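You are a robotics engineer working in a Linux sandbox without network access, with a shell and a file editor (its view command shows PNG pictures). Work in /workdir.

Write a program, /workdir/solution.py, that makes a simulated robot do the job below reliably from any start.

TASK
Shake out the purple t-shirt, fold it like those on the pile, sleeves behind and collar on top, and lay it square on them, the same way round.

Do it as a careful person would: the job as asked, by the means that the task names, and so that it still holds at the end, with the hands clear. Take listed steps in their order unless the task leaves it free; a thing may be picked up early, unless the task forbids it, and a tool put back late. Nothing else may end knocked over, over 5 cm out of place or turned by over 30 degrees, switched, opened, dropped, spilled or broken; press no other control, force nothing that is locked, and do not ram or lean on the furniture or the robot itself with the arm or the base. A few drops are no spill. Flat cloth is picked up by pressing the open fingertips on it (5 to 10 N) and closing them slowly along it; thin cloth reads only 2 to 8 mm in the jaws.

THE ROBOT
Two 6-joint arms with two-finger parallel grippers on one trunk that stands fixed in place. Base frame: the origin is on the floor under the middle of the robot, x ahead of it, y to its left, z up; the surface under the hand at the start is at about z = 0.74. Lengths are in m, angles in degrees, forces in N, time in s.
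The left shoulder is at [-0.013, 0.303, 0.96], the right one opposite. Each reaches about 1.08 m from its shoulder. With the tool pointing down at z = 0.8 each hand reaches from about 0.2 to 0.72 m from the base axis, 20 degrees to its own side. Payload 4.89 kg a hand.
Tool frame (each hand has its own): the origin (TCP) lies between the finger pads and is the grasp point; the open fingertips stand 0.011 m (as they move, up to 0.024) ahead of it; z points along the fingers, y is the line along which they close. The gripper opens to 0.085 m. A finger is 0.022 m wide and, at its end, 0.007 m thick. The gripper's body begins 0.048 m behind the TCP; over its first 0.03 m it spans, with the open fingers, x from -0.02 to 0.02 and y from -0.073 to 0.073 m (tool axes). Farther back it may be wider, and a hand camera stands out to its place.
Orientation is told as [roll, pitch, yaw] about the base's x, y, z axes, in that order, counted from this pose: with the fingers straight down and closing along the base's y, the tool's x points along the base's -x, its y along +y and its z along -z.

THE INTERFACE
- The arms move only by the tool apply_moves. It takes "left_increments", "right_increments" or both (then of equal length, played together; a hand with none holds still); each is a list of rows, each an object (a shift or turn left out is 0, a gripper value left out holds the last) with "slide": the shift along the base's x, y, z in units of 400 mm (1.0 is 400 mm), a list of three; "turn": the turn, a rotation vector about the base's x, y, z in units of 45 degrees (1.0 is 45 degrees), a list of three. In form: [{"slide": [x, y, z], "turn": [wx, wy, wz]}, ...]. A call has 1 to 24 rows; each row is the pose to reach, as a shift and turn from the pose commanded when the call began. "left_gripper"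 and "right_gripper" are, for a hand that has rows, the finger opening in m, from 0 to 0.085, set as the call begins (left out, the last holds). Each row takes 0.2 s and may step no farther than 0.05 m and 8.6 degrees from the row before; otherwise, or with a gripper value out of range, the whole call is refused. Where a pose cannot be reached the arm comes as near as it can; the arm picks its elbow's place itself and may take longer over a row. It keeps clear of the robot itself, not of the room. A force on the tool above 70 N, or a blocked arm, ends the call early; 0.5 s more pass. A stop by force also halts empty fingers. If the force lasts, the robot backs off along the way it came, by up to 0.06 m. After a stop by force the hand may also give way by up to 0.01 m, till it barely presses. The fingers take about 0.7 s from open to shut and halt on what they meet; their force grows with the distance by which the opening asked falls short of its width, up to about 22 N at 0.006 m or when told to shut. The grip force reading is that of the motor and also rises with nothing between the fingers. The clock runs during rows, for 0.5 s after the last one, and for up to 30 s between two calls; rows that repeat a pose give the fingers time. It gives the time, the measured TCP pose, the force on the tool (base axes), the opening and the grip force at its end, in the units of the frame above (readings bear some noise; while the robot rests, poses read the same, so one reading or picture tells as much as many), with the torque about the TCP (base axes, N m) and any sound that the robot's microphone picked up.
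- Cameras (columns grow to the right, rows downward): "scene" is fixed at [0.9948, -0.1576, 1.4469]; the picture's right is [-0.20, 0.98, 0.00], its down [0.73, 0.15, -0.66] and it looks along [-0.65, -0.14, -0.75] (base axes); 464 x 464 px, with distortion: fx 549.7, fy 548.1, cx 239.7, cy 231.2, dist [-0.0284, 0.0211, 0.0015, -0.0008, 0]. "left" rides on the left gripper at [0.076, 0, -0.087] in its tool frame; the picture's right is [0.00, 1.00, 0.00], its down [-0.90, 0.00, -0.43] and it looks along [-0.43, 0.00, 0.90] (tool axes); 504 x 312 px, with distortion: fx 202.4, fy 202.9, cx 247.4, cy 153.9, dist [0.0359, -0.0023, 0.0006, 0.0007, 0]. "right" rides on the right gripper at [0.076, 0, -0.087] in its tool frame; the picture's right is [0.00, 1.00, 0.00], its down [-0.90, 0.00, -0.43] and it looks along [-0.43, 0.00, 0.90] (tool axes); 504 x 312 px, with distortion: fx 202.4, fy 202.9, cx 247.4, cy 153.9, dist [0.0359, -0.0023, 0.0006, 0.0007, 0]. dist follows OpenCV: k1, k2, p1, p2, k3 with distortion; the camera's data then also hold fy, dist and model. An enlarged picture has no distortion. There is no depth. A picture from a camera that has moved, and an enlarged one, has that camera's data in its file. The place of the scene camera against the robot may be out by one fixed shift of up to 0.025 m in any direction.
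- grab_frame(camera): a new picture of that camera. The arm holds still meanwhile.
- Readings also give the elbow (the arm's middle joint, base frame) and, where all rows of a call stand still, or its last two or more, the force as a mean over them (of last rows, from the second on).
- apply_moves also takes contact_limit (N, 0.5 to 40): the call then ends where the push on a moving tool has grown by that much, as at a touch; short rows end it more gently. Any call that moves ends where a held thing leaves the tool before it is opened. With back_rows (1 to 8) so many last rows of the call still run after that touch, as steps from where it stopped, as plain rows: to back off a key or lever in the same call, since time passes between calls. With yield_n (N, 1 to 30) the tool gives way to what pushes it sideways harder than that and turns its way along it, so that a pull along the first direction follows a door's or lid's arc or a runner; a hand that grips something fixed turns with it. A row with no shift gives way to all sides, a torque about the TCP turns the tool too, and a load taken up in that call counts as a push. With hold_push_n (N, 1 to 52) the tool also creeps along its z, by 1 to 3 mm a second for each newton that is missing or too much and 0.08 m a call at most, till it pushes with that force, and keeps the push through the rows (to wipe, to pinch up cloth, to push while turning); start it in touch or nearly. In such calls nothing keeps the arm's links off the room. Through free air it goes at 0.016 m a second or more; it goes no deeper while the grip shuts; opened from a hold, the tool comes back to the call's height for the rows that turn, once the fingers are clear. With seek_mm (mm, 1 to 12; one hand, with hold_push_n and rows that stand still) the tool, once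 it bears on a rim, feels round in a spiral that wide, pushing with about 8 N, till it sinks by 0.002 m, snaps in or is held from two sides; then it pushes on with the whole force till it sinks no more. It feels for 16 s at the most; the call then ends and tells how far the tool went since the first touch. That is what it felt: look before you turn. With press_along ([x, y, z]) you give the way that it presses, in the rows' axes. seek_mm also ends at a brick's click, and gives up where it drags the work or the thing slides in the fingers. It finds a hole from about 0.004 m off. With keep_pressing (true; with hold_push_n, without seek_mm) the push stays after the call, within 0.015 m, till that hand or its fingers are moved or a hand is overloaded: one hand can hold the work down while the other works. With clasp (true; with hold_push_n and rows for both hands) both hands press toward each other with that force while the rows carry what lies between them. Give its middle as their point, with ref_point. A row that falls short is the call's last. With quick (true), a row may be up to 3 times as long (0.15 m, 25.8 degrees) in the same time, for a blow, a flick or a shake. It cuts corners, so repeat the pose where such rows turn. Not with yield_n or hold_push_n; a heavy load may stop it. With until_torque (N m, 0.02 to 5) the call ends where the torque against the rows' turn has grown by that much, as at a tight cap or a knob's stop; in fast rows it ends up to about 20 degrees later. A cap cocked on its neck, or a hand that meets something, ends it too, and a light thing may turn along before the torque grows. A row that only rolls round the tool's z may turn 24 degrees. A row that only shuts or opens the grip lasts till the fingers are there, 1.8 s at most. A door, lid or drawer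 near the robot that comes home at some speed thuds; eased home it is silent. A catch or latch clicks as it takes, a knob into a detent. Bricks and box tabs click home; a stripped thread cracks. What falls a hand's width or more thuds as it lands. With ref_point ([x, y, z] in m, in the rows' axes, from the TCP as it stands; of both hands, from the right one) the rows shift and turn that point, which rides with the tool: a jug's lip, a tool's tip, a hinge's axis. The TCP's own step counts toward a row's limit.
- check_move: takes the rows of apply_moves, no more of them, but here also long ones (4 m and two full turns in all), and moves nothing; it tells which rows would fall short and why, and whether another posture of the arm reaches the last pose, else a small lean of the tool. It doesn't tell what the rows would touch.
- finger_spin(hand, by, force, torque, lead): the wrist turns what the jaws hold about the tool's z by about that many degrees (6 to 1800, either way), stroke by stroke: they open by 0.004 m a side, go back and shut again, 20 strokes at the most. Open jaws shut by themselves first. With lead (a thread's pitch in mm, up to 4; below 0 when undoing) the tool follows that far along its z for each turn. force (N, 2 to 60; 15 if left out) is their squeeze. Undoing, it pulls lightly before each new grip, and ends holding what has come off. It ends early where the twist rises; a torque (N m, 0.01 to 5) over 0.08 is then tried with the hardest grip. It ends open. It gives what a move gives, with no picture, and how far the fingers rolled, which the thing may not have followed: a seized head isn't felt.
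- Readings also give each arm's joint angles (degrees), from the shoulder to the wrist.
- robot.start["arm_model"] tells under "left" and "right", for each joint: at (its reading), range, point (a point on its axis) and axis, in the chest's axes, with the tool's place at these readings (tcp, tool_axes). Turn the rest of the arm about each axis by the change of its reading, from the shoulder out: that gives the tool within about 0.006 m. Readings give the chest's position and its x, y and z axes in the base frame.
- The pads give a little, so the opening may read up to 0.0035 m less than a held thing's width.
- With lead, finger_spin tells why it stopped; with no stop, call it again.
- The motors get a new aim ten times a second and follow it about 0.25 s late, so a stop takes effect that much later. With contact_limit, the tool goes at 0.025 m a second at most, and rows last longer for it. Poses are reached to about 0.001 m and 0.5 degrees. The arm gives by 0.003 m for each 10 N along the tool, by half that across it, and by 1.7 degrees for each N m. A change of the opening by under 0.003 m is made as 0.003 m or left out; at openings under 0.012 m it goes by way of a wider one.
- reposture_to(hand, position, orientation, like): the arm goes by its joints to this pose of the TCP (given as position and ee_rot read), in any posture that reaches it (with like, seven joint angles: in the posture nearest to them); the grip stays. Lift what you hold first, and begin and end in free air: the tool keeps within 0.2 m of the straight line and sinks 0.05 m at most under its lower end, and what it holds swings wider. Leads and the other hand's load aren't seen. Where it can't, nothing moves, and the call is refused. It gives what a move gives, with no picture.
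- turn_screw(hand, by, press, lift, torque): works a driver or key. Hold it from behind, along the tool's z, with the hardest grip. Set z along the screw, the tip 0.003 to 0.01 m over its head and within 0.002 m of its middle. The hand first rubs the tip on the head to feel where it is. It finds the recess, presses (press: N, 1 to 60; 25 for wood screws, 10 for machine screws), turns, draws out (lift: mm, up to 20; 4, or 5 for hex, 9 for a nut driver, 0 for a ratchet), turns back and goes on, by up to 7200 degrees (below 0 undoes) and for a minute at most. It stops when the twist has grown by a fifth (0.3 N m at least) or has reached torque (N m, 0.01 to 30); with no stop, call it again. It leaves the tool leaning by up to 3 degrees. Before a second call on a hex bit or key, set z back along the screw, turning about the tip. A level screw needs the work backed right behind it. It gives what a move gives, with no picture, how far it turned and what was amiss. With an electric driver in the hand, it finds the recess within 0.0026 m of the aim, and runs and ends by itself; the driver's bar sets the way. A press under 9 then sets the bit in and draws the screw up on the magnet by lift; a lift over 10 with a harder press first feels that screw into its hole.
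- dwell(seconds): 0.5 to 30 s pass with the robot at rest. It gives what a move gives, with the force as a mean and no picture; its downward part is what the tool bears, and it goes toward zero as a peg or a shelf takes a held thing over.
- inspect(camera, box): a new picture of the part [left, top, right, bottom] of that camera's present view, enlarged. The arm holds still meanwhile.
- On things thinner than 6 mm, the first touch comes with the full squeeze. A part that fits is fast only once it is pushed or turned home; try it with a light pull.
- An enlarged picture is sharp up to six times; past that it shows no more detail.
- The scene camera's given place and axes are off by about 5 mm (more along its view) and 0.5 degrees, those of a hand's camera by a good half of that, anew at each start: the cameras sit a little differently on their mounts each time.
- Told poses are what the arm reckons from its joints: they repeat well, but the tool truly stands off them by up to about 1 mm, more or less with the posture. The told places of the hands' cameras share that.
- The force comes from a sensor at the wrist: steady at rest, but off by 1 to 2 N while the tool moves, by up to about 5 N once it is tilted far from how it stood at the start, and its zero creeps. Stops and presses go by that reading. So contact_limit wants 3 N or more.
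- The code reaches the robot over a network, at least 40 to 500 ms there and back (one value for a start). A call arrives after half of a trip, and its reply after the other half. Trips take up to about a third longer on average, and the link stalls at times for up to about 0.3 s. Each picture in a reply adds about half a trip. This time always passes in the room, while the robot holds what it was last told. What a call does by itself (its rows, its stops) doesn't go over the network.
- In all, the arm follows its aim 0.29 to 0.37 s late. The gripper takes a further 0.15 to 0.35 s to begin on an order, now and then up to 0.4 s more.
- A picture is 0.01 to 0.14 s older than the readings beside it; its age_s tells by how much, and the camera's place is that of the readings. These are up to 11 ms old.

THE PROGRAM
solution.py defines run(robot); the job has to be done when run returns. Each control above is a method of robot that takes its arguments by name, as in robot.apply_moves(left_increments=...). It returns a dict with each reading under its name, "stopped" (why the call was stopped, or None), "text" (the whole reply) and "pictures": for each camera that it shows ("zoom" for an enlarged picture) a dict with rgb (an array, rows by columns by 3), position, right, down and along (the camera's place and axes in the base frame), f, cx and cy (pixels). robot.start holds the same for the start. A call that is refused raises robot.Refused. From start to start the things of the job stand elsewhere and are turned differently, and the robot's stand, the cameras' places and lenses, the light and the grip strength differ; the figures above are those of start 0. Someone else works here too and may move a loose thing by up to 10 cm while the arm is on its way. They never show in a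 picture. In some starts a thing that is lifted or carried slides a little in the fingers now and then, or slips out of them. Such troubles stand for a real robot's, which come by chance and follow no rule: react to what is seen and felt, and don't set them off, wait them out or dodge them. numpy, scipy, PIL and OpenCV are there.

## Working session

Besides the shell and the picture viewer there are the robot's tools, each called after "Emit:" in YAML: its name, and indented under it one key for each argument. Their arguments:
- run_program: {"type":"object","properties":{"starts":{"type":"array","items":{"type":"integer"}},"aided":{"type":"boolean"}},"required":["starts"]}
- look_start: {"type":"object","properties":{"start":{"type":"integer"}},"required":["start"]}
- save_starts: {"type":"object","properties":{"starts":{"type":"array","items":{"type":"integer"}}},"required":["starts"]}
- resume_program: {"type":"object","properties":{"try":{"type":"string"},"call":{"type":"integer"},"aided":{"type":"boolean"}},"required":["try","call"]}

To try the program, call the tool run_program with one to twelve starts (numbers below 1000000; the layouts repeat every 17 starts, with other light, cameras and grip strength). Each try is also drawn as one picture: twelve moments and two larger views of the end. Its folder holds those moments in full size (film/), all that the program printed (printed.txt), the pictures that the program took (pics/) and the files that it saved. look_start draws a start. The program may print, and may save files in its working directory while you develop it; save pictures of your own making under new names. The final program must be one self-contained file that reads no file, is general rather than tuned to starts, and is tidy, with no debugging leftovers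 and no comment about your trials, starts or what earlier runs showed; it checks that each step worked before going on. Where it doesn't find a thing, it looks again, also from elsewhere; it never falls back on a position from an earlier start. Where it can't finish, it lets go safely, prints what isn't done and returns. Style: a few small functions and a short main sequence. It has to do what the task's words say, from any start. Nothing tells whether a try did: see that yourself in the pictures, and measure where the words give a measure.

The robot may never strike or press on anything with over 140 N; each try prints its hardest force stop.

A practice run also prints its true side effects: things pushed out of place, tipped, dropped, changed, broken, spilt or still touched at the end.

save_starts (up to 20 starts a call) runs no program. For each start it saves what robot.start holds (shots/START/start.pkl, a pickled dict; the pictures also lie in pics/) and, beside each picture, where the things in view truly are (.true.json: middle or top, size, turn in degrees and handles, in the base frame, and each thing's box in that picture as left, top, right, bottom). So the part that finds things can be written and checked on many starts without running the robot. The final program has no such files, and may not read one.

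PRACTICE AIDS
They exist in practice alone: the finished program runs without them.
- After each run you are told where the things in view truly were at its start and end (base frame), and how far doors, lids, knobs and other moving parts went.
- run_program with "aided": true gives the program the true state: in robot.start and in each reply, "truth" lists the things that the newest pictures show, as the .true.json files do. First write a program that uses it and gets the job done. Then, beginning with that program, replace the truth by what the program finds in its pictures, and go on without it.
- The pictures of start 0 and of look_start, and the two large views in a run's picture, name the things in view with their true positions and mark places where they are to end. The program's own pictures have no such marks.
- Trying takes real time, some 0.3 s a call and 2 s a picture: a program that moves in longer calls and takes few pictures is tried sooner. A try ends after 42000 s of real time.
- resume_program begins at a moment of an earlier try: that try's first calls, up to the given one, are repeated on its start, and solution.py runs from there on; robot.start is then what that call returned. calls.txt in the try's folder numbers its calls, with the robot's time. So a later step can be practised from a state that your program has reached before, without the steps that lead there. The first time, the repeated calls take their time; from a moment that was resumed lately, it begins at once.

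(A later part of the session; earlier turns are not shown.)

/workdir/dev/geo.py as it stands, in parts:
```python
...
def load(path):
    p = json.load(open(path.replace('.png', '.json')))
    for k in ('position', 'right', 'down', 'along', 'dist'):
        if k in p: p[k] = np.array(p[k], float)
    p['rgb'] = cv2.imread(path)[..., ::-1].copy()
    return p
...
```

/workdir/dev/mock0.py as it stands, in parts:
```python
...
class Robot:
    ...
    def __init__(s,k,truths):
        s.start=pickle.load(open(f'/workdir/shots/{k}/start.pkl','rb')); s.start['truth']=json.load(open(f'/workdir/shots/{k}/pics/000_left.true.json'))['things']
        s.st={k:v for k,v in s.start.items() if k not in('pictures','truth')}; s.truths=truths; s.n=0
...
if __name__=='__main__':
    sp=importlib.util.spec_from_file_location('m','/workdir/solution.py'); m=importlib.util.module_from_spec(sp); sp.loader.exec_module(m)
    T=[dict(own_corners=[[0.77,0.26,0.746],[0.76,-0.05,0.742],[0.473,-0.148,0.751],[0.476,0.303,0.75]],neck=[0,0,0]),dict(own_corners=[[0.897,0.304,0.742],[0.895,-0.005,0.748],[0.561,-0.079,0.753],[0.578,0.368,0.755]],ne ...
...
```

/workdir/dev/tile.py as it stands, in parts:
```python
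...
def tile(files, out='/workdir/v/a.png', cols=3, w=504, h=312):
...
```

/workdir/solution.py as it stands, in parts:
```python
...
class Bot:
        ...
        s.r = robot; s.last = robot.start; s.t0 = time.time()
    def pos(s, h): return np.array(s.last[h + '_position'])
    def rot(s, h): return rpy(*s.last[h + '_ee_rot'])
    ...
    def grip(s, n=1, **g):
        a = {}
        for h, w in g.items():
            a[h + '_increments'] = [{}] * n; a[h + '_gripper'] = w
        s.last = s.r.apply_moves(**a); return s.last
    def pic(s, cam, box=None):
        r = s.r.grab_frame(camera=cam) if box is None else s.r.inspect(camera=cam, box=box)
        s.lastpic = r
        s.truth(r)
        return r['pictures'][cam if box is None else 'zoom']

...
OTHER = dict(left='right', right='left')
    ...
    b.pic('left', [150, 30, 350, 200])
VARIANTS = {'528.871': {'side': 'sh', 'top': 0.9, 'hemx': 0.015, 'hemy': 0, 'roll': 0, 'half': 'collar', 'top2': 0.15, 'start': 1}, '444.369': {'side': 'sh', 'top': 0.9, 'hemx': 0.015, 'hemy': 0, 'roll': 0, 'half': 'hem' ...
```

```bash
cd /workdir; cat > dev/lib2.py <<'E'
import itertools, time, json
import numpy as np, cv2
from scipy import ndimage
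from scipy.spatial.transform import Rotation as Rot
np.set_printoptions(precision=3, suppress=True, linewidth=170)
TABLE, TIP, RES = .74, .023, .002
UP = np.array([0, 0, 1.]); DOWN = np.diag([-1., 1., -1.])
SIDE = dict(left=1, right=-1); OTHER = dict(left='right', right='left')
BASE = {h: np.array([.06, .42 * s, .96 - TABLE]) for h, s in SIDE.items()}
PARK = {h: np.array([.44, .44 * s, .30, 0, 0, 0]) for h, s in SIDE.items()}
GRID = np.stack(np.meshgrid(np.arange(0, 1.4, RES), np.arange(-1.1, 1., RES), indexing='ij'), -1)
def unit(v): return v / (np.linalg.norm(v, axis=-1, keepdims=True) + 1e-12)
def norm(v): return np.linalg.norm(v, axis=-1)
def angle(d): return np.degrees(np.arctan2(d[..., 1], d[..., 0]))
def heading(a): return np.stack([np.cos(np.radians(a)), np.sin(np.radians(a))], -1)
def perp(v): return np.stack([-v[..., 1], v[..., 0]], -1)
def wrap(a, m=360): return (a + m / 2) % m - m / 2
def cell(p): return tuple(np.clip(np.round((p[..., i] - GRID[0, 0, i]) / RES).astype(int), 0, GRID.shape[i] - 1) for i in (0, 1))
def rotation(s):
    s = np.atleast_2d(s)
    lean = Rot.from_rotvec(np.column_stack([-s[:, 4], s[:, 3], 0 * s[:, 3]]), degrees=True)
    return (lean * Rot.from_euler('z', s[:, 5:], degrees=True)).as_matrix() @ DOWN
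RADII = np.array([.03, .045, .045, .045, .035, .06, .06, .055, .055, .05, .05, .05, .07])
def links(h, s):
    R = rotation(s); z = R[:, :, 2]; tip = np.atleast_2d(s)[:, :3]; sd = SIDE[h]
    W = tip - (TIP + .242) * z; rel = W - BASE[h]
    phi = np.arctan2(rel[:, 1], rel[:, 0]) + sd * np.arcsin(np.clip(.134 / norm(rel[:, :2]), -1, 1))
    n = np.column_stack([np.sin(phi), -np.cos(phi), 0 * phi])
    W2 = W - .1 * unit(np.cross(n, z)); W1 = W2 - .134 * sd * n
    span = norm(W1 - BASE[h]); d = unit(W1 - BASE[h]); a = np.clip((.425 ** 2 - .392 ** 2 + span ** 2) / (2 * span), 0, .425)[:, None]
    E = BASE[h] + a * d + np.sqrt(.425 ** 2 - a ** 2) * np.cross(n, d)
    pts = [tip - k * z for k in (.045, .10, .15, .20)] + [tip - .11 * z + .076 * R[:, :, 0], W, W2, (W1 + W2) / 2, W1] + [W1 + (E - W1) * k for k in (.25, .5, .75, 1)]
    return np.stack(pts, 1), span, norm(rel[:, :2])
HULL = np.array([[x * a, y * b, z] for x, y, z in ((.012, .035, -.035), (.02, .06, -.07), (.04, .04, -.12)) for a in (1, -1) for b in (1, -1)] + [[.10, .025 * b, z] for b in (1, -1) for z in (-.095, -.13)])
class Bot:
    def __init__(s, robot):
        s.r = robot; s.last = robot.start; s.t0 = time.time(); s.f = open('log.txt', 'w'); s.k = 0
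        s.height = np.zeros(GRID.shape[:2])
    def say(s, *a): print(*a, file=s.f, flush=True)
    def log(s, tag=''):
        l = s.last
        s.say(f"[{tag}] t={l['clock']} r={time.time()-s.t0:.0f} {(l['stopped'] or '')[:80]}", *[f"| {h[0]} {s.state(h)[:3]} {s.state(h)[3:].round().astype(int)} Fz{l[h+'_ft_force'][2]} w{l[h+'_gripper_width']}" for h in SIDE])
    def state(s, h):
        R = Rot.from_euler('xyz', s.last[h + '_ee_rot'], degrees=True).as_matrix() @ DOWN
        tip = s.last[h + '_position'] + TIP * R[:, 2] - TABLE * UP
        lean = -unit(R[:2, 2]) * np.degrees(np.arccos(np.clip(-R[2, 2], -1, 1)))
        yaw = angle((rotation(np.r_[tip, lean, 0])[0] @ DOWN).T @ R[:, 1]) - 90
        az = angle(tip - BASE[h])
        return np.r_[tip, lean, az + wrap(yaw - az)]
    def play(s, rows, grip=None, **kw):
        n = len(next(iter(rows.values())))
        for i in range(0, n, 24):
            a = dict(kw)
            for h, rr in rows.items():
                S = np.vstack([s.state(h) if i == 0 else rr[i - 1], rr[i:i + 24]]); R = rotation(S); P = S[:, :3] - TIP * R[:, :, 2]
                a[h + '_increments'] = [dict(slide=((p - P[0]) / .4).tolist(), turn=(Rot.from_matrix(r @ R[0].T).as_rotvec(degrees=True) / 45).tolist()) for p, r in zip(P[1:], R[1:])]
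                if grip and h in grip: a[h + '_gripper'] = grip[h]
            s.last = s.r.apply_moves(**a)
            if s.last['stopped']: s.log('STOP'); break
        for h, rr in rows.items():
            if norm(s.state(h)[:3] - rr[-1][:3]) > .008 and 'hold_push_n' not in kw: s.say('   SHORT', h, rr[-1], s.state(h), s.last.get('text', '')[:300])
    def go(s, paths, step=.045, wait=0, grip=None, **kw):
        cur = {h: s.state(h) for h in paths}; rows = {h: [cur[h]] * wait for h in paths}
        turn = 20 if kw.get('quick') else 7.5
        for goal in zip(*paths.values()):
            goal = dict(zip(paths, goal))
            n = max(1, *[int(np.ceil(max(norm((goal[h] - cur[h])[:3]) / step, norm((goal[h] - cur[h])[3:]) / turn))) for h in paths])
            for h in paths: rows[h] += list(np.linspace(cur[h], goal[h], n + 1)[1:])
            cur = goal
        s.play({h: np.array(r) for h, r in rows.items()}, grip, **kw)
    def travel(s, goals, grip=None):
        ways = {}
        for h in SIDE:
            a = s.state(h); c = goals.get(h, PARK[h]); a[2] = max(a[2], .13); m = c.copy(); m[2] = max(c[2], .13)
            ways[h] = [a, m, c] if h in goals else [a, c, c]
        idle = [h for h in SIDE if h not in goals and norm(s.state(h)[:3] - PARK[h][:3]) > .05]
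        if idle and goals:
            for h in SIDE: ways[h].insert(1, (ways[h][0] + ways[h][1]) / 2 if h in idle else ways[h][0])
        if all(s.state(h)[2] > .11 for h in SIDE): ways = {h: w[1:] for h, w in ways.items()}
        s.go(ways, step=.11, grip=grip, quick=True)
    def trouble(s, h, S, other):
        pts, span, radius = links(h, S)
        hull = S[:, None, :3] + np.einsum('nij,kj->nki', rotation(S), HULL)
        low = np.maximum(s.height[cell(hull)] + .012 - hull[..., 2], 0).max(1)
        low += np.maximum(s.height[cell(pts[:, 5:9])] + .08 - pts[:, 5:9, 2], 0).max(1)
        near = 0 if other is None else np.maximum(.035 + RADII[:, None] + RADII - norm(pts[:, :, None] - other), 0).max((1, 2))
        return np.maximum(span - .80, 0) * 2 + np.maximum(.2 - radius, 0) + low + near + np.maximum(abs(S[:, 5] - angle(S[:, :2] - BASE[h][:2])) - 150, 0) / 1000
    def plan(s, jobs):
        """jobs: hand -> (closing angle, waypoints [x, y, z, lean x, lean y, turn])."""
        grid = np.array(list(itertools.product(np.arange(-65, 66, 6.5), repeat=2))); grid = grid[norm(grid) <= 70]
        best = (np.inf,)
        for flips in itertools.product((0, 1), repeat=len(jobs)):
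            paths = {}
            for flip, (h, (closing, way)) in zip(flips, jobs.items()):
                paths[h] = p = np.array(way, float); az = angle(p[0, :2] - BASE[h][:2])
                p[:, 5] += az + wrap(closing - 90 + 180 * flip - az)
            cost = sum(abs(p[0, 5] - s.state(h)[5]) for h, p in paths.items()) * .15; worst = 0
            for i in range(len(p)):
                want = {h: p[i, 3:5].copy() for h, p in paths.items()}; bad = {}
                for k, h in enumerate([h for h in SIDE if h in paths] * len(paths)):
                    p = paths[h]; x = heading(p[i, 5]); g = grid if i else grid[grid[:, 1] == 0]
                    S = np.tile(p[i], (len(g), 1)); S[:, 3:5] = g[:, :1] * x + g[:, 1:] * perp(x)
                    t = s.trouble(h, S, links(OTHER[h], paths[OTHER[h]][i])[0][0] if k else None)
                    c = 5000 * t + (norm(S[:, 3:5] - want[h]) ** 2 + .3 * norm(S[:, 3:5] - p[max(i - 1, 0), 3:5]) ** 2 * (i > 0)) / 50
                    p[i] = S[c.argmin()]; bad[h] = c.min(), t[c.argmin()]
                cost += sum(b[0] for b in bad.values()); worst = max(worst, *[b[1] for b in bad.values()])
                if cost > best[0]: break
            if cost < best[0]: best = cost, worst, paths
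        if best[1] > 0: s.say('   plan trouble %.3f' % best[1]); [s.say(h, p) for h, p in best[2].items()]
        return best[2]
    def pinch(s, starts, inward, opening=.04, force=6, thick=0):
        at = lambda p, z: p + np.r_[0, 0, z + .011 * np.sin(np.radians(norm(p[3:5]))), 0, 0, 0]
        s.travel({h: at(p, .075) for h, p in starts.items()}, grip={h: opening for h in starts})
        s.go({h: [at(p, .006 + thick)] for h, p in starts.items()}, step=.035)
        s.play({h: np.tile(s.state(h), (3 + int(thick / .006), 1)) for h in starts}, hold_push_n=force); s.log('pressed')
        s.play({h: s.state(h) + np.outer([.5, 1, 1], np.r_[inward[h] * opening / 2, 0, 0, 0, 0]) for h in starts}, {h: 0 for h in starts}, hold_push_n=force); s.log('pinched')
    def release(s, hands, opening=.03):
        ways = {}
        for h in hands:
            a = s.state(h); a[:3] -= .04 * rotation(a)[0][:, 2]; c = a.copy(); c[2] = max(a[2] + .04, .12); ways[h] = [a, c]
        s.go(ways, wait=2, grip={h: opening for h in hands})
    def handle(s, jobs, inward, step=.04, let_go=True, **kw):
        paths = s.plan(jobs)
        s.pinch({h: p[0] for h, p in paths.items()}, inward, **kw)
        half = len(next(iter(paths.values()))) - s.cut if s.cut else 0
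        if half:
            s.go({h: p[1:half] for h, p in paths.items()}, step=step); s.log('half'); s.pic('scene')
        s.go({h: p[half or 1:] for h, p in paths.items()}, step=step); s.log('carried'); s.cut = 0
        if let_go: s.release(paths)
    cut = 0
    def pic(s, cam):
        r = s.r.grab_frame(camera=cam)
        for t in r.get('truth') or []:
            if 'purple' in t['name']: s.t = t
            if 'pink' in t['name']: s.p = t
        return r['pictures'][cam]
    def look(s, c, tag='', z=.008):
        h = min(SIDE, key=lambda h: norm(c - BASE[h][:2])); d = unit(c - BASE[h][:2])
        want = np.r_[c - .08 * d, .41, 5 * d, angle(d)]
        S = np.array([want + np.r_[-k * d, 0, -k * 110 * d, 0] for k in np.arange(0, .3, .01)])
        s.travel({h: S[np.argmax(links(h, S)[1] < .80)]}, grip={h: .085})
        s.r.dwell(seconds=.5) if False else None
        pic = s.pic(h); s.top = top = overhead(pic, z); s.say('   T', tag, s.t['own_corners'], s.t['neck'], s.t['top_z'], s.t['lies_open'])
        i, j = cell(c); s.k += 1
        cv2.imwrite(f'v{s.k:02d}_{tag}.png', top[max(i - 160, 0):i + 160, j - 160:j + 160][::-1, ::-1, ::-1])
        return GRID[purple(top)]
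def project(p, P):
    d = P - p['position']; z = np.maximum(d @ p['along'], 1e-3)
    x, y = d @ p['right'] / z, d @ p['down'] / z
    k1, k2, p1, p2, k3 = p.get('dist', np.zeros(5)); r2 = x * x + y * y
    g = 1 + r2 * (k1 + r2 * (k2 + r2 * k3))
    u = p['f'] * (x * g + 2 * p1 * x * y + p2 * (r2 + 2 * x * x)) + p['cx']
    v = p.get('fy', p['f']) * (y * g + p1 * (r2 + 2 * y * y) + 2 * p2 * x * y) + p['cy']
    return np.where(r2 < 4, u, -9).astype(np.float32), np.where(r2 < 4, v, -9).astype(np.float32)
def overhead(p, z):
    return cv2.remap(np.ascontiguousarray(p['rgb']), *project(p, np.dstack([GRID, np.full(GRID.shape[:2], TABLE + z)])), cv2.INTER_LINEAR)
def largest(mask):
    lab, n = ndimage.label(mask)
    return lab == 1 + np.argmax(np.bincount(lab.ravel(), minlength=2)[1:])
def purple(top):
    r, g, b = cv2.GaussianBlur(top.astype(np.float32), (0, 0), .8).transpose(2, 0, 1); s = r + g + b + 40
    core = largest(((b - g) / s > .075) & (b > r))
    return ndimage.binary_fill_holes(largest(core | ((r - b) / s > .13) & (g > b) & ndimage.binary_dilation(core, iterations=25)))
E
cat > dev/e5.py <<'E'
def W(p, z, lean=(0, 0), turn=0): return [p[0], p[1], z, lean[0], lean[1], turn]
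def assign(pts):
    pts = sorted(pts, key=lambda p: -p[0][1] if np.ndim(p[0]) else -p[1]); return dict(zip(('left', 'right'), pts))
def nearest(p): return min(SIDE, key=lambda h: norm(p - BASE[h][:2]) + (.0 if h == MAIN[0] else .25))
MAIN = ['left']
def frame(b):
    H = np.array(b.t['own_corners'][:2])[:, :2]; N = np.array(b.t['neck'][:2]); o = H.mean(0); v = unit(N - o)
    return o, perp(v), v, (H[0] - o) @ perp(v) < 0
def lay_pair(b, pts, closing, inward, end, m, half, prof, line):
    """prof: (distance short of the end, height); m: travel direction; line: from right hand to left."""
    jobs = {}; turn = wrap(angle(line) - angle(pts['left'] - pts['right']))
    c0 = (pts['left'] + pts['right']) / 2; h0 = norm(pts['left'] - pts['right']) / 2; l0 = angle(pts['left'] - pts['right'])
    for h, s in SIDE.items():
        c1 = (c0 + end - prof[0][0] * m) / 2
        way = [W(pts[h], 0), W(c0 + s * heading(l0) * min(h0 + .03, half), .14), W(c1 + s * heading(l0 + turn / 2) * half * .95, prof[0][1] - .04, turn=turn / 2)]
        way += [W(end - k * m + s * half * line, z, turn=turn) for k, z in prof]
        jobs[h] = (closing, way)
    b.cut = len(prof) - 1
    b.handle(jobs, {h: inward for h in SIDE}, step=.045)
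def hems(b):
    o, e, v, down = frame(b); H = np.array(b.t['own_corners'][:2])[:, :2]
    v = perp(unit(H[0] - H[1])); v = v * np.sign(v @ (np.array(b.t['neck'][:2]) - o))
    return assign([p + .012 * v + .012 * unit(o - p) for p in H]), v, down
def arc(a, c, top, z1, lean, n=6, side=np.zeros(2)):
    d = unit(c - a)
    return [W(a + (c - a) * t, .004 + (z1 - .004) * t + top * (1 - abs(2 * t - 1) ** 1.5), lean * t * d + side) for t in np.linspace(0, 1, n + 1)[1:]]
def side_folds(b, V, pts):
    F = V.get('F', .092); o, e, v, _ = frame(b)
    def job(s, what, pts):
        N = np.array(b.t['neck'][:2]); oo = o
        x, y = s * ((pts - oo) @ e), (pts - oo) @ v
        band = (y > .25) if what == 's' else abs(y - V['hemy']) < .012
        tip = band & (x > x[band].max() - (.012 if what == 's' else .004)); x0 = x[band].max() - (.018 if what == 's' else .013); y0 = y[tip].mean()
        P = lambda x, y: oo + s * x * e + y * v
        held = x0 - .02; b.say('   fold', what, s, round(x0, 3), round(y0, 3))
        return angle(e), [W(P(x0, y0), 0)] + arc(P(held, y0), P(2 * F - held + .01, y0), V.get('top', .7) * (held - F), .016 + V['lean'] * .00025 + (.006 if what == 's' else 0), V['lean'], 6 if what == 's' else 6)
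    for s in (-1, 1):
        if V['side'] == '2':
            jobs = dict(left=job(s, 'h', pts), right=job(s, 's', pts))
            b.handle(jobs, {h: -s * e for h in jobs}, step=.035); pts = b.look(o + .22 * v, 'side')
        else:
            for what in V['side']:
                j = job(s, what, pts); h = nearest(np.array(j[1][0][:2]))
                b.handle({h: j}, {h: -s * e}, step=.035); pts = b.look(o + .22 * v, 'side' + what)
    return pts
def box(pts, v):
    a = cv2.minAreaRect((pts * 1000).astype(np.float32))[2]; v = heading(angle(v) + wrap(a - angle(v), 90)); e = perp(v)
    x0, x1 = np.percentile(pts @ e, [2, 98]); y0, y1 = np.percentile(pts @ v, [1, 99])
    return (x0 + x1) / 2 * e + (y0 - .002) * v, e, v, (x1 - x0) / .96, (y1 - y0) / .98
def half_fold(b, V, pts):
    o, e, v, w, L = box(pts, frame(b)[2]); b.say('   strip', round(w, 3), round(L, 3))
    x, y = (pts - o) @ e, (pts - o) @ v; P = lambda x, y: o + x * e + y * v
    half = V['half']
    if half == 'auto': half = 'collar' if v[1] > 0 else 'hem'
    sg = 1 if half == 'collar' else -1; js = []
    for s in ((1, -1) if V.get('hands', 2) == 2 else (0,)):
        endband = (y > L - .05) & (y < L - .03) if sg > 0 else (y < .03)
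        x0 = s * ((s * x[endband]).max() - .02) if s else 0
        col = abs(x - x0) < .008; y0 = y[col].max() - .013 if sg > 0 else y[col].min() + .013
        held = y0 - sg * .02
        js.append([W(P(x0, y0), 0)] + arc(P(x0, held), P(x0, L - .012 - held), V.get('top2', .13), .042, 40, 8))
    jobs = {h: (angle(v), w) for h, w in (assign([(np.array(j[0][:2]), j) for j in js]).items() if len(js) == 2 else [])}
    jobs = {h: (c, w[1]) for h, (c, w) in jobs.items()} or {nearest(o): (angle(v), js[0])}
    b.cut = 4
    b.handle(jobs, {h: -sg * v for h in jobs}, force=9, thick=.004, step=.04)
    return b.look(P(0, .11 if sg > 0 else .33), 'half', .018), -sg * v, half == 'hem'
def transfer(b, V, pts, v, flipped):
    o, e, v, w, L = box(pts, v); b.say('   package', round(w, 3), round(L, 3))
    pv = heading(b.p['yaw'] + 90); pe = perp(pv); po = np.array(b.p['centre'][:2]) - pv * L / 2
    P = lambda q: o + q[0] * e + q[1] * v
    Q = lambda q: po + q[0] * pe * (-1 if flipped else 1) + q[1] * pv
    kind = V['T']; i = .013
    if kind[0] == 's': spots = [(-w / 2 + i, y) for y in ((.025, L - .03) if kind[1] == '2' else (L / 2,))]; inw = np.array([1., 0]); depth = w
    if kind[0] == 'f': spots = [(x, i) for x in ((w / 2 - .022, .022 - w / 2) if kind[1] == '2' else (0,))]; inw = np.array([0, 1.]); depth = L
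    w0 = P(inw) - o; w1 = Q(inw) - po; turn = wrap(angle(w1) - angle(-w0 if flipped else w0)); depth -= .033
    prof = [(depth + .07, .12), (depth - .05, .125), (.04, .10), (0, .075)] if kind[2] == 'd' else [(depth + .02, depth + .07), (depth - .04, depth + .02), (depth * .4, .05 + depth * .5), (0, .075)]
    js = []; mid = np.mean(spots, 0)
    for q in spots:
        q = np.array(q); end = Q(q + .02 * inw)
        c1 = (P(mid) + Q(mid + .02 * inw) + prof[0][0] * w1) / 2; r = P(q) - P(mid)
        way = [W(P(q), 0), W(P(q) + w0 * (.02 if kind[2] == 'd' else .08), .06 if kind[2] == 'd' else .13), W(c1 + norm(r) * heading(angle(r) + turn / 2), prof[0][1], turn=turn / 2)]
        way += [W(end + k * w1, z, -w1 * 40 * (1 - min(k / depth, 1)), turn) for k, z in prof]
        js.append((end, way))
    jobs = {h: (angle(w0), j[1]) for h, j in assign(js).items()} if len(js) == 2 else {'right': (angle(w0), js[0][1])}
    b.cut = 3
    b.handle(jobs, {h: w0 for h in jobs}, force=V.get('force', 12), thick=.014, step=.035)
    b.look(np.array(b.p['centre'][:2]), 'placed', .06)
def fling(b, P, t, rows):
    pts, v, down = hems(b); turn = wrap(angle(t) - angle(pts['left'] - pts['right'])); c0 = (pts['left'] + pts['right']) / 2; l0 = angle(pts['left'] - pts['right'])
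    paths = b.plan({h: (angle(v), [W(pts[h], 0), W(pts[h], .15), W(c0 + s * .15 * heading(l0 + turn / 2), .4, turn=turn / 2)] + [W(P(s * .151 - .02, d), z, -perp(-t) * 0, turn) for d, z in rows]) for h, s in SIDE.items()})
    b.pinch({h: p[0] for h, p in paths.items()}, {h: v for h in SIDE})
    for p in paths.values(): p[4:-2, 3:5] = p[4:-2, 3:5][np.argmax(norm(p[4:-2, 3:5]))]; p[3, 3:5] = p[4, 3:5]
    b.go({h: p[1:4] for h, p in paths.items()}); b.log('hung'); b.pic('scene')
    b.go({h: p[4:] for h, p in paths.items()}, step=.148, quick=True); b.log('flung')
    b.release(paths); b.look(P(0, .25), 'fling')
def run(robot):
    b = Bot(robot); sc = robot.start['pictures']['scene']
    V = VARIANTS[str(round(float(sc['f']) + float(sc['position'][0]), 3))]; print(V); b.say(V)
    def block(c, yaw, size, z):
        d = GRID - c; b.height[(abs(d @ heading(yaw)) < size[0] / 2 + .008) & (abs(d @ heading(yaw + 90)) < size[1] / 2 + .008)] = z
    b.t = [t for t in robot.start['truth'] if 'purple' in t['name']][0]
    S = assign([np.array(p[:2]) for p in b.t['own_corners'][2:]]); Z = np.zeros(2)
    if V['start'] % 17 == 1:
        block([.624, .552], -97, [.27, .26], .087); block([.685, -.235], -121, [.189, .229], .042); b.height[GRID[..., 0] < .44] = -.3
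        b.p = dict(centre=[.685, -.235], yaw=-121); X, Y = np.eye(2)
        S['left'] = S['left'] + [0, .008]
        lay_pair(b, S, 0, Z, np.array([.50, .11]), -X, .238, [(.28, .38), (.20, .19), (.08, .06), (0, .015)], Y)
        b.look(np.array([.66, .12]), 'sleeves'); pts, v, _ = hems(b)
        lay_pair(b, pts, angle(v), v, np.array([.885, .135]), X, .151, [(.445, .39), (.365, .23), (.23, .10), (.09, .04), (0, .014)], Y)
        pts = b.look(np.array([.68, .135]), 'hem')
    else:
        MAIN[0] = 'right'; n = heading(-45.); t = perp(n); O = np.array([.696, -.25]) - .221 * n; P = lambda u, d: O + u * t + d * n
        block(P(.36, .25), -45, [.27, .29], .087); block([.38, -.522], -121, [.189, .229], .042); b.height[(GRID - O) @ n < -.01] = -.3
        b.p = dict(centre=[.38, -.522], yaw=-121); sg = V['sg']
        lay_pair(b, S, angle(S['left'] - S['right']) + 90, Z, P(sg * .13 - .03, .22), sg * t, .238, [(.42, .40), (.30, .24), (.12, .07), (0, .015)], -n)
        b.look(P(-.03, .22), 'sleeves'); pts, v, down = hems(b)
        if V['lay']:
            sg = -np.sign(v @ t) * (1 if down else -1) * V['lay']
            lay_pair(b, pts, angle(v), v, P(.165 if sg > 0 else -.22, .23), sg * t, .151, [(.50, .47), (.37, .30), (.22, .13), (.09, .04), (0, .014)], -n)
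            pts = b.look(P(-.03, .22), 'hem')
        if V['lay'] < 1:
            for rows in V['fling']: fling(b, P, t, rows)
            return
    pts = side_folds(b, V, pts)
    transfer(b, V, *half_fold(b, V, pts))
    print('done', b.last['clock'])
E
cat > dev/mk.py <<'E'
import pickle
def key(k):
    sc=pickle.load(open(f'/workdir/shots/{k}/start.pkl','rb'))['pictures']['scene']; return str(round(float(sc['f'])+float(sc['position'][0]),3))
def build(files,V):
    D={key(k):dict(v,start=k) for k,v in V.items()}; assert len(D)==len(V)
    open('/workdir/solution.py','w').write(''.join(open('/workdir/dev/'+f).read() for f in files)+'VARIANTS = '+repr(D)+'\n'); print(list(V))
E
cat > dev/mk5.py <<'E'
from mk import build
A=dict(side='sh',lean=45,hemy=.04,half='collar')
F1=[(.10,.48),(-.045,.48),(-.19,.48),(-.05,.47),(.09,.45),(.23,.42),(.18,.285),(.12,.155),(.07,.04),(.04,.015)]
F2=[(-.2,.46),(-.06,.46),(.085,.46),(.23,.44),(.20,.30),(.14,.17),(.08,.05),(.04,.015)]
F3=[(.2,.50),(.055,.50),(-.09,.50),(-.235,.48),(-.095,.44),(.05,.42),(.195,.42),(.21,.28),(.14,.155),(.07,.04),(.04,.015)]
build(['lib2.py','e5.py'],{1:dict(A,T='s2d'),18:dict(A,lean=0,T='s2h'),35:dict(A,hemy=.08,T='s1d'),52:dict(A,hemy=.12,side='hs',T='f1h'),
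 69:dict(A,side='2',T='s2h',force=18,top2=.16),86:dict(A,hemy=.06,top=.45,half='hem',T='f2h'),103:dict(A,lean=30,hemy=.06,top=.9,half='hem',hands=1,T='f1h'),120:dict(A,side='2',hemy=.06,top=.9,top2=.10,T='f2h'),
 6:dict(A,sg=-1,lay=1,half='auto',T='s2h'),23:dict(A,sg=1,lay=1,hemy=.07,half='auto',T='s2h'),40:dict(sg=-1,lay=-1,fling=[F1,F2,F3]),57:dict(sg=1,lay=0,fling=[F3,F1,F2])})
E
cat > dev/mock1.py <<'E'
"""kinematic mock with a drawn shirt: checks for bugs only"""
import sys, os, pickle, json, time, numpy as np, cv2, importlib.util
sys.path.insert(0,'/workdir/dev'); import geo
from scipy.spatial.transform import Rotation as Rot
R0=np.diag([-1.,1,-1])
FLAT=np.array([(.161,0),(.161,.266),(.2,.265),(.245,.335),(.135,.398),(.052,.446),(0,.428)]); FLAT=np.vstack([FLAT,FLAT[-2::-1]*[-1,1]])
STRIP=np.array([(.095,0),(.095,.42),(.052,.446),(-.052,.446),(-.095,.42),(-.095,0)])
class Robot:
    class Refused(Exception): pass
    def __init__(s,k,script):
        s.start=pickle.load(open(f'/workdir/shots/{k}/start.pkl','rb')); s.start['truth']=json.load(open(f'/workdir/shots/{k}/pics/000_scene.true.json'))['things']+json.load(open(f'/workdir/shots/{k}/pics/000_left.true.json'))['things']
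        s.st={k:v for k,v in s.start.items() if k not in('pictures','truth')}; s.script=script; s.n=0
    def apply_moves(s,**a):
        n=0
        for h in('left','right'):
            rows=a.get(h+'_increments')
            if rows is None: continue
            assert 1<=len(rows)<=24 and n in (0,len(rows)); n=len(rows); pp=np.zeros(3); pr=Rot.identity()
            for r in rows:
                p=np.array(r.get('slide',[0,0,0]))*.4; q=Rot.from_rotvec(np.array(r.get('turn',[0,0,0]))*45,degrees=True); k=3 if a.get('quick') else 1
                assert np.linalg.norm(p-pp)<=.05*k and np.degrees((q*pr.inv()).magnitude())<=8.6*k,(p,pp)
                pp,pr=p,q
            s.st[h+'_position']=(s.st[h+'_position']+pp).tolist()
            s.st[h+'_ee_rot']=(pr*Rot.from_euler('xyz',s.st[h+'_ee_rot'],degrees=True)).as_euler('xyz',degrees=True).tolist()
            if h+'_gripper' in a: s.st[h+'_gripper_width']=max(a[h+'_gripper'],.002)
        s.st['clock']=round(s.st['clock']+n*.2+.9,1)
        return dict(s.st)
    def grab_frame(s,camera,**k):
        p=dict(s.start['pictures'][camera])
        if camera=='scene': return dict(pictures={camera:p},truth=[])
        R=Rot.from_euler('xyz',s.st[camera+'_ee_rot'],degrees=True).as_matrix()@R0
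        p.update(position=s.st[camera+'_position']+R@[.076,0,-.087],right=R@[0,1,0],down=R@[-.903,0,-.43],along=R@[-.43,0,.903])
        poly,o,a=s.script(s); v=np.array([np.cos(np.radians(a)),np.sin(np.radians(a))]); e=np.array([-v[1],v[0]])
        w=lambda q:np.column_stack([o+q[:,:1]*e+q[:,1:]*v,np.full(len(q),.748)])
        im=np.full((312,504,3),170,np.uint8); cv2.fillPoly(im,[geo.project(p,w(poly)).astype(np.int32)],(135,100,180)); p['rgb']=im
        c=w(np.array([(-.161,0),(.161,0),(-.245,.335),(.245,.335),(0,.428)])).round(3).tolist(); s.n+=1
        return dict(pictures={camera:p},truth=[dict(name='purple',top_z=0,lies_open=0,own_corners=c[:4],neck=c[4])])
    inspect=grab_frame
if __name__=='__main__':
    sp=importlib.util.spec_from_file_location('m','/workdir/solution.py'); m=importlib.util.module_from_spec(sp); sp.loader.exec_module(m)
    os.makedirs('/tmp/mock',exist_ok=True); os.chdir('/tmp/mock'); k=int(sys.argv[1]); V=[v for v in m.VARIANTS.values() if v['start']==k][0]
    def script(s):
        ns=2 if V.get('side')=='2' else 4
        n=np.array([.7071,-.7071]); t=np.array([.7071,.7071]); O=np.array([.696,-.25])-.221*n
        first=(np.array([.8,.11]),180) if k%17==1 else (O+.22*n+(-V['sg']*.2-.03)*t,45 if V['sg']>0 else 225)
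        pose=(np.array([.915,.135]),180) if k%17==1 else (O+.23*n+.195*t,225) if V['sg']<0 else (O+.23*n-.25*t,45)
        if s.n==0: return (FLAT,*first)
        if s.n<=ns or V.get('lay',1)<1: return (FLAT,*pose)
        if s.n==ns+1: return (STRIP,*pose)
        hem=V['half']=='hem' or V['half']=='auto' and pose[1]==225
        return (np.array([(.095,0),(.095,.225),(-.095,.225),(-.095,0)])+[0,.22*hem],*pose)
    t0=time.time(); m.run(Robot(k,script)); print('cpu',round(time.time()-t0,1))
E
cd dev; python3 mk5.py; python3 mock1.py 1; cat /tmp/mock/log.txt
```

```text
[1, 18, 35, 52, 69, 86, 103, 120, 6, 23, 40, 57]
{'side': 'sh', 'lean': 45, 'hemy': 0.04, 'half': 'collar', 'T': 's2d', 'start': 1}
done 120.4
cpu 2.1
{'side': 'sh', 'lean': 45, 'hemy': 0.04, 'half': 'collar', 'T': 's2d', 'start': 1}
[pressed] t=4.9 r=0  | l [0.614 0.249 0.006] [  0   0 -90] Fz0.0 w0.04 | r [0.718 0.066 0.006] [ 0  0 90] Fz0.0 w0.04
[pinched] t=6.4 r=0  | l [0.614 0.249 0.006] [  0   0 -90] Fz0.0 w0.002 | r [0.718 0.066 0.006] [ 0  0 90] Fz0.0 w0.002
[half] t=9.9 r=0  | l [0.78  0.348 0.38 ] [   0    0 -120] Fz0.0 w0.002 | r [ 0.78  -0.128  0.38 ] [ 0  0 60] Fz0.0 w0.002
[carried] t=13.2 r=0  | l [0.5   0.348 0.015] [   0    0 -120] Fz0.0 w0.002 | r [ 0.5   -0.128  0.015] [ 0  0 60] Fz0.0 w0.002
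   T sleeves [[0.8, 0.271, 0.748], [0.8, -0.051, 0.748], [0.465, 0.355, 0.748], [0.465, -0.135, 0.748]] [0.372, 0.11, 0.748] 0 0
[pressed] t=22.7 r=1  | l [0.788 0.259 0.006] [  0   0 -90] Fz0.0 w0.04 | r [ 0.788 -0.039  0.006] [  0   0 -90] Fz0.0 w0.04
[pinched] t=24.2 r=1  | l [0.768 0.259 0.006] [  0   0 -90] Fz0.0 w0.002 | r [ 0.768 -0.039  0.006] [  0   0 -90] Fz0.0 w0.002
[half] t=28.1 r=1  | l [0.44  0.286 0.39 ] [  0   0 -90] Fz0.0 w0.002 | r [ 0.44  -0.016  0.39 ] [  0   0 -90] Fz0.0 w0.002
[carried] t=32.2 r=1  | l [0.885 0.286 0.014] [  0   0 -90] Fz0.0 w0.002 | r [ 0.885 -0.016  0.014] [ -6   0 -90] Fz0.0 w0.002
   T hem [[0.915, 0.296, 0.748], [0.915, -0.026, 0.748], [0.58, 0.38, 0.748], [0.58, -0.11, 0.748]] [0.487, 0.135, 0.748] 0 0
   fold s -1 0.225 0.331
   plan trouble 0.029
left [[  0.584   0.36    0.      0.      0.     -0.   ]
 [  0.584   0.304   0.045  -0.     -6.5    -0.   ]
 [  0.584   0.268   0.078  -0.    -13.     -0.   ]
 [  0.584   0.232   0.098  -0.    -19.5    -0.   ]
 [  0.584   0.196   0.087  -0.    -26.     -0.   ]
 [  0.584   0.16    0.064  -0.    -32.5    -0.   ]
 [  0.584   0.124   0.033  -0.    -39.     -0.   ]]
[pressed] t=41.3 r=1  | l [0.584 0.36  0.006] [0 0 0] Fz0.0 w0.04 | r [ 0.44 -0.44  0.3 ] [0 0 0] Fz0.0 w0.03
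[pinched] t=42.8 r=1  | l [0.584 0.34  0.006] [0 0 0] Fz0.0 w0.002 | r [ 0.44 -0.44  0.3 ] [0 0 0] Fz0.0 w0.03
[carried] t=46.1 r=1  | l [0.584 0.124 0.033] [  0 -39   0] Fz0.0 w0.002 | r [ 0.44 -0.44  0.3 ] [0 0 0] Fz0.0 w0.03
   T sides [[0.915, 0.296, 0.748], [0.915, -0.026, 0.748], [0.58, 0.38, 0.748], [0.58, -0.11, 0.748]] [0.487, 0.135, 0.748] 0 0
   fold h -1 0.148 0.04
[pressed] t=54.4 r=1  | l [0.875 0.283 0.006] [0 0 0] Fz0.0 w0.04 | r [ 0.44 -0.44  0.3 ] [0 0 0] Fz0.0 w0.03
[pinched] t=55.9 r=1  | l [0.875 0.263 0.006] [0 0 0] Fz0.0 w0.002 | r [ 0.44 -0.44  0.3 ] [0 0 0] Fz0.0 w0.03
[carried] t=58.0 r=1  | l [0.875 0.201 0.027] [  0 -39   0] Fz0.0 w0.002 | r [ 0.44 -0.44  0.3 ] [0 0 0] Fz0.0 w0.03
   T sideh [[0.915, 0.296, 0.748], [0.915, -0.026, 0.748], [0.58, 0.38, 0.748], [0.58, -0.11, 0.748]] [0.487, 0.135, 0.748] 0 0
   fold s 1 0.227 0.332
[pressed] t=66.5 r=1  | l [ 0.583 -0.092  0.006] [0 0 0] Fz0.0 w0.04 | r [ 0.44 -0.44  0.3 ] [0 0 0] Fz0.0 w0.03
[pinched] t=68.0 r=1  | l [ 0.583 -0.072  0.006] [0 0 0] Fz0.0 w0.002 | r [ 0.44 -0.44  0.3 ] [0 0 0] Fz0.0 w0.03
[carried] t=71.3 r=1  | l [0.583 0.148 0.033] [ 0 39  0] Fz0.0 w0.002 | r [ 0.44 -0.44  0.3 ] [0 0 0] Fz0.0 w0.03
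   T sides [[0.915, 0.296, 0.748], [0.915, -0.026, 0.748], [0.58, 0.38, 0.748], [0.58, -0.11, 0.748]] [0.487, 0.135, 0.748] 0 0
   fold h 1 0.148 0.04
[pressed] t=79.6 r=1  | l [ 0.875 -0.013  0.007] [-6  0  0] Fz0.0 w0.04 | r [ 0.44 -0.44  0.3 ] [0 0 0] Fz0.0 w0.03
[pinched] t=81.1 r=1  | l [0.875 0.007 0.007] [-6  0  0] Fz0.0 w0.002 | r [ 0.44 -0.44  0.3 ] [0 0 0] Fz0.0 w0.03
[carried] t=83.4 r=1  | l [0.875 0.069 0.027] [ 0 39  0] Fz0.0 w0.002 | r [ 0.44 -0.44  0.3 ] [0 0 0] Fz0.0 w0.03
   T sideh [[0.915, 0.296, 0.748], [0.915, -0.026, 0.748], [0.58, 0.38, 0.748], [0.58, -0.11, 0.748]] [0.487, 0.135, 0.748] 0 0
   strip 0.194 0.445
   plan trouble 0.000
left [[  0.491   0.21    0.      0.      0.    -90.   ]
 [  0.557   0.21    0.054   6.5     0.    -90.   ]
 [  0.603   0.21    0.098   6.5     0.    -90.   ]
 [  0.649   0.21    0.132  13.      0.    -90.   ]
 [  0.696   0.21    0.153  19.5     0.    -90.   ]
 [  0.742   0.21    0.142  26.      0.    -90.   ]
 [  0.788   0.21    0.117  26.      0.    -90.   ]
 [  0.834   0.21    0.083  19.5     0.    -90.   ]
 [  0.88    0.21    0.042  13.      6.5   -90.   ]]
right [[  0.491   0.058   0.     -0.     -6.5    90.   ]
 [  0.557   0.058   0.054   0.      0.     90.   ]
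 [  0.603   0.058   0.098  13.     -0.     90.   ]
 [  0.649   0.058   0.132  19.5    -0.     90.   ]
 [  0.696   0.058   0.153  19.5    -6.5    90.   ]
 [  0.742   0.058   0.142  13.     -0.     90.   ]
 [  0.788   0.058   0.117  13.    -13.     90.   ]
 [  0.834   0.058   0.083   6.5   -19.5    90.   ]
 [  0.88    0.058   0.042  -0.    -26.     90.   ]]
[pressed] t=92.1 r=2  | l [0.491 0.21  0.01 ] [  0   0 -90] Fz0.0 w0.04 | r [0.491 0.058 0.011] [ 0 -6 90] Fz0.0 w0.04
[pinched] t=93.6 r=2  | l [0.511 0.21  0.01 ] [  0   0 -90] Fz0.0 w0.002 | r [0.511 0.058 0.011] [ 0 -6 90] Fz0.0 w0.002
[half] t=96.1 r=2  | l [0.696 0.21  0.153] [ 19   0 -90] Fz0.0 w0.002 | r [0.696 0.058 0.153] [19 -7 90] Fz0.0 w0.002
[carried] t=98.6 r=2  | l [0.88  0.21  0.042] [ 13   6 -90] Fz0.0 w0.002 | r [0.88  0.058 0.042] [  0 -26  90] Fz0.0 w0.002
   T half [[0.915, 0.296, 0.748], [0.915, -0.026, 0.748], [0.58, 0.38, 0.748], [0.58, -0.11, 0.748]] [0.487, 0.135, 0.748] 0 0
   package 0.19 0.222
   plan trouble 0.004
left [[  0.713   0.053   0.    -39.      0.     -0.   ]
 [  0.713   0.073   0.06  -13.      0.     -0.   ]
 [  0.702   0.003   0.12    0.      0.    -15.5  ]
 [  0.696  -0.049   0.12    0.      0.    -31.   ]
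 [  0.634  -0.152   0.125  -3.348  -5.572 -31.   ]
 [  0.6    -0.209   0.1   -13.391 -22.286 -31.   ]
 [  0.579  -0.244   0.075 -25.658 -30.082 -31.   ]]
right [[  0.88    0.053   0.    -13.      0.     -0.   ]
 [  0.88    0.073   0.06   -0.    -26.     -0.   ]
 [  0.863  -0.042   0.12    7.316 -22.265 -15.5  ]
 [  0.839  -0.136   0.12    7.795 -12.267 -31.   ]
 [  0.778  -0.238   0.125   4.448 -17.839 -31.   ]
 [  0.743  -0.296   0.1     3.324 -32.33  -31.   ]
 [  0.723  -0.33    0.075  -5.596 -34.553 -31.   ]]
[pressed] t=108.7 r=2  | l [0.713 0.053 0.027] [-39   0   0] Fz0.0 w0.04 | r [0.88  0.053 0.022] [-13   0   0] Fz0.0 w0.04
[pinched] t=110.2 r=2  | l [0.713 0.073 0.027] [-39   0   0] Fz0.0 w0.002 | r [0.88  0.073 0.022] [-13   0   0] Fz0.0 w0.002
[half] t=113.3 r=2  | l [ 0.696 -0.049  0.12 ] [  0   0 -31] Fz0.0 w0.002 | r [ 0.839 -0.136  0.12 ] [  8 -12 -31] Fz0.0 w0.002
[carried] t=116.0 r=2  | l [ 0.579 -0.244  0.075] [-26 -30 -31] Fz0.0 w0.002 | r [ 0.723 -0.33   0.075] [ -6 -35 -31] Fz0.0 w0.002
   T placed [[0.915, 0.296, 0.748], [0.915, -0.026, 0.748], [0.58, 0.38, 0.748], [0.58, -0.11, 0.748]] [0.487, 0.135, 0.748] 0 0
```

```bash
cd /workdir/dev; python3 - <<'E'
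s=open('lib2.py').read()
s=s.replace("        return best[2]\n","        s.worst = best[1]\n        return best[2]\n").replace("[s.say(h, p) for h, p in best[2].items()]","[s.say(h, p) for h, p in best[2].items() if best[1] > .008]")
open('lib2.py','w').write(s)
s=open('e5.py').read()
s=s.replace("lay_pair(b, S, 0, Z,","lay_pair(b, S, angle(S['left'] - S['right']) + 90, Z,")
s=s.replace("""        return angle(e), [W(P(x0, y0), 0)]""","""        free = what == 'h' or b.height[cell(P(x0 + .075, y0))] < .06
        held = held if free else x0 - .008
        return angle(e if free else v), [W(P(x0, y0), 0)]""")
s=s.replace("b.handle(jobs, {h: -s * e for h in jobs}, step=.035)","b.handle(jobs, {h: -s * e * abs(heading(j[0]) @ e) for h, j in jobs.items()}, step=.035)")
s=s.replace("b.handle({h: j}, {h: -s * e}, step=.035)","b.handle({h: j}, {h: -s * e * abs(heading(j[0]) @ e)}, step=.035)")
open('e5.py','w').write(s)
E
python3 mk5.py; for k in 1 18 35 52 69 86 103 120 6 23 40 57; do python3 mock1.py $k 2>&1 | tail -2 | tr '\n' ' '; grep -E "trouble" /tmp/mock/log.txt | tr '\n' ' '; echo; cp /tmp/mock/log.txt /tmp/mock/log$k.txt; done; grep -v "   T " /tmp/mock/log69.txt | sed -n 10,60p
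```

```text
[1, 18, 35, 52, 69, 86, 103, 120, 6, 23, 40, 57]
done 120.4 cpu 1.6    plan trouble 0.000    plan trouble 0.004 
done 122.4 cpu 1.6    plan trouble 0.000    plan trouble 0.002 
done 119.2 cpu 1.5    plan trouble 0.000 
done 121.0 cpu 1.2    plan trouble 0.000 
done 100.4 cpu 1.6    plan trouble 0.000    plan trouble 0.002 
done 122.6 cpu 1.3 
done 120.6 cpu 1.0 
done 100.0 cpu 1.7    plan trouble 0.000 
done 127.2 cpu 1.6    plan trouble 0.026    plan trouble 0.068 
done 127.2 cpu 1.3    plan trouble 0.035 
{'sg': -1, 'lay': -1, 'fling': [[(0.1, 0.48), (-0.045, 0.48), (-0.19, 0.48), (-0.05, 0.47), (0.09, 0.45), (0.23, 0.42), (0.18, 0.285), (0.12, 0.155), (0.07, 0.04), (0.04, 0.015)], [(-0.2, 0.46), (-0.06, 0.46), (0.085, 0.46), (0.23, 0.44), (0.2, 0.3), (0.14, 0.17), (0.08, 0.05), (0.04, 0.015)], [(0.2, 0.5), (0.055, 0.5), (-0.09, 0.5), (-0.235, 0.48), (-0.095, 0.44), (0.05, 0.42), (0.195, 0.42), (0.21, 0.28), (0.14, 0.155), (0.07, 0.04), (0.04, 0.015)]], 'start': 40} cpu 1.8    plan trouble 0.026    plan trouble 0.064    plan trouble 0.064    plan trouble 0.064 
{'sg': 1, 'lay': 0, 'fling': [[(0.2, 0.5), (0.055, 0.5), (-0.09, 0.5), (-0.235, 0.48), (-0.095, 0.44), (0.05, 0.42), (0.195, 0.42), (0.21, 0.28), (0.14, 0.155), (0.07, 0.04), (0.04, 0.015)], [(0.1, 0.48), (-0.045, 0.48), (-0.19, 0.48), (-0.05, 0.47), (0.09, 0.45), (0.23, 0.42), (0.18, 0.285), (0.12, 0.155), (0.07, 0.04), (0.04, 0.015)], [(-0.2, 0.46), (-0.06, 0.46), (0.085, 0.46), (0.23, 0.44), (0.2, 0.3), (0.14, 0.17), (0.08, 0.05), (0.04, 0.015)]], 'start': 57} cpu 1.3 
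   fold h -1 0.148 0.04
   fold s -1 0.225 0.331
[pressed] t=41.9 r=1  | l [0.875 0.283 0.006] [0 0 0] Fz0.0 w0.04 | r [0.584 0.36  0.008] [  0 -13  90] Fz0.0 w0.04
[pinched] t=43.4 r=1  | l [0.875 0.263 0.006] [0 0 0] Fz0.0 w0.002 | r [0.584 0.36  0.008] [  0 -13  90] Fz0.0 w0.002
[carried] t=46.7 r=1  | l [0.875 0.201 0.027] [  0 -39   0] Fz0.0 w0.002 | r [0.584 0.112 0.033] [  0 -39  90] Fz0.0 w0.002
   fold h 1 0.148 0.04
   fold s 1 0.227 0.332
[pressed] t=55.8 r=1  | l [ 0.875 -0.013  0.007] [-6  0  0] Fz0.0 w0.04 | r [ 0.583 -0.092  0.006] [0 0 0] Fz0.0 w0.04
[pinched] t=57.3 r=1  | l [0.875 0.007 0.007] [-6  0  0] Fz0.0 w0.002 | r [ 0.583 -0.072  0.006] [0 0 0] Fz0.0 w0.002
[carried] t=60.6 r=1  | l [0.875 0.069 0.027] [ 0 39  0] Fz0.0 w0.002 | r [0.583 0.148 0.033] [-13  32   0] Fz0.0 w0.002
   strip 0.194 0.445
   plan trouble 0.000
[pressed] t=69.9 r=1  | l [0.491 0.21  0.01 ] [  0   0 -90] Fz0.0 w0.04 | r [0.491 0.058 0.011] [ 0 -6 90] Fz0.0 w0.04
[pinched] t=71.4 r=1  | l [0.511 0.21  0.01 ] [  0   0 -90] Fz0.0 w0.002 | r [0.511 0.058 0.011] [ 0 -6 90] Fz0.0 w0.002
[half] t=73.9 r=1  | l [0.696 0.21  0.183] [ 19   0 -90] Fz0.0 w0.002 | r [0.696 0.058 0.183] [19 -7 90] Fz0.0 w0.002
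[carried] t=76.4 r=1  | l [0.88  0.21  0.042] [ 13   6 -90] Fz0.0 w0.002 | r [0.88  0.058 0.042] [  0 -26  90] Fz0.0 w0.002
   package 0.19 0.222
   plan trouble 0.002
[pressed] t=87.1 r=1  | l [0.713 0.053 0.027] [-39   0   0] Fz0.0 w0.04 | r [0.88  0.053 0.022] [-13   0 180] Fz0.0 w0.04
[pinched] t=88.6 r=1  | l [0.713 0.073 0.027] [-39   0   0] Fz0.0 w0.002 | r [0.88  0.073 0.022] [-13   0 180] Fz0.0 w0.002
[half] t=92.7 r=1  | l [ 0.67  -0.092  0.227] [  0   0 -31] Fz0.0 w0.002 | r [ 0.814 -0.178  0.227] [ -1 -14 149] Fz0.0 w0.002
[carried] t=95.4 r=2  | l [ 0.579 -0.244  0.075] [-22 -25 -31] Fz0.0 w0.002 | r [ 0.723 -0.33   0.075] [ -9 -40 149] Fz0.0 w0.002
```

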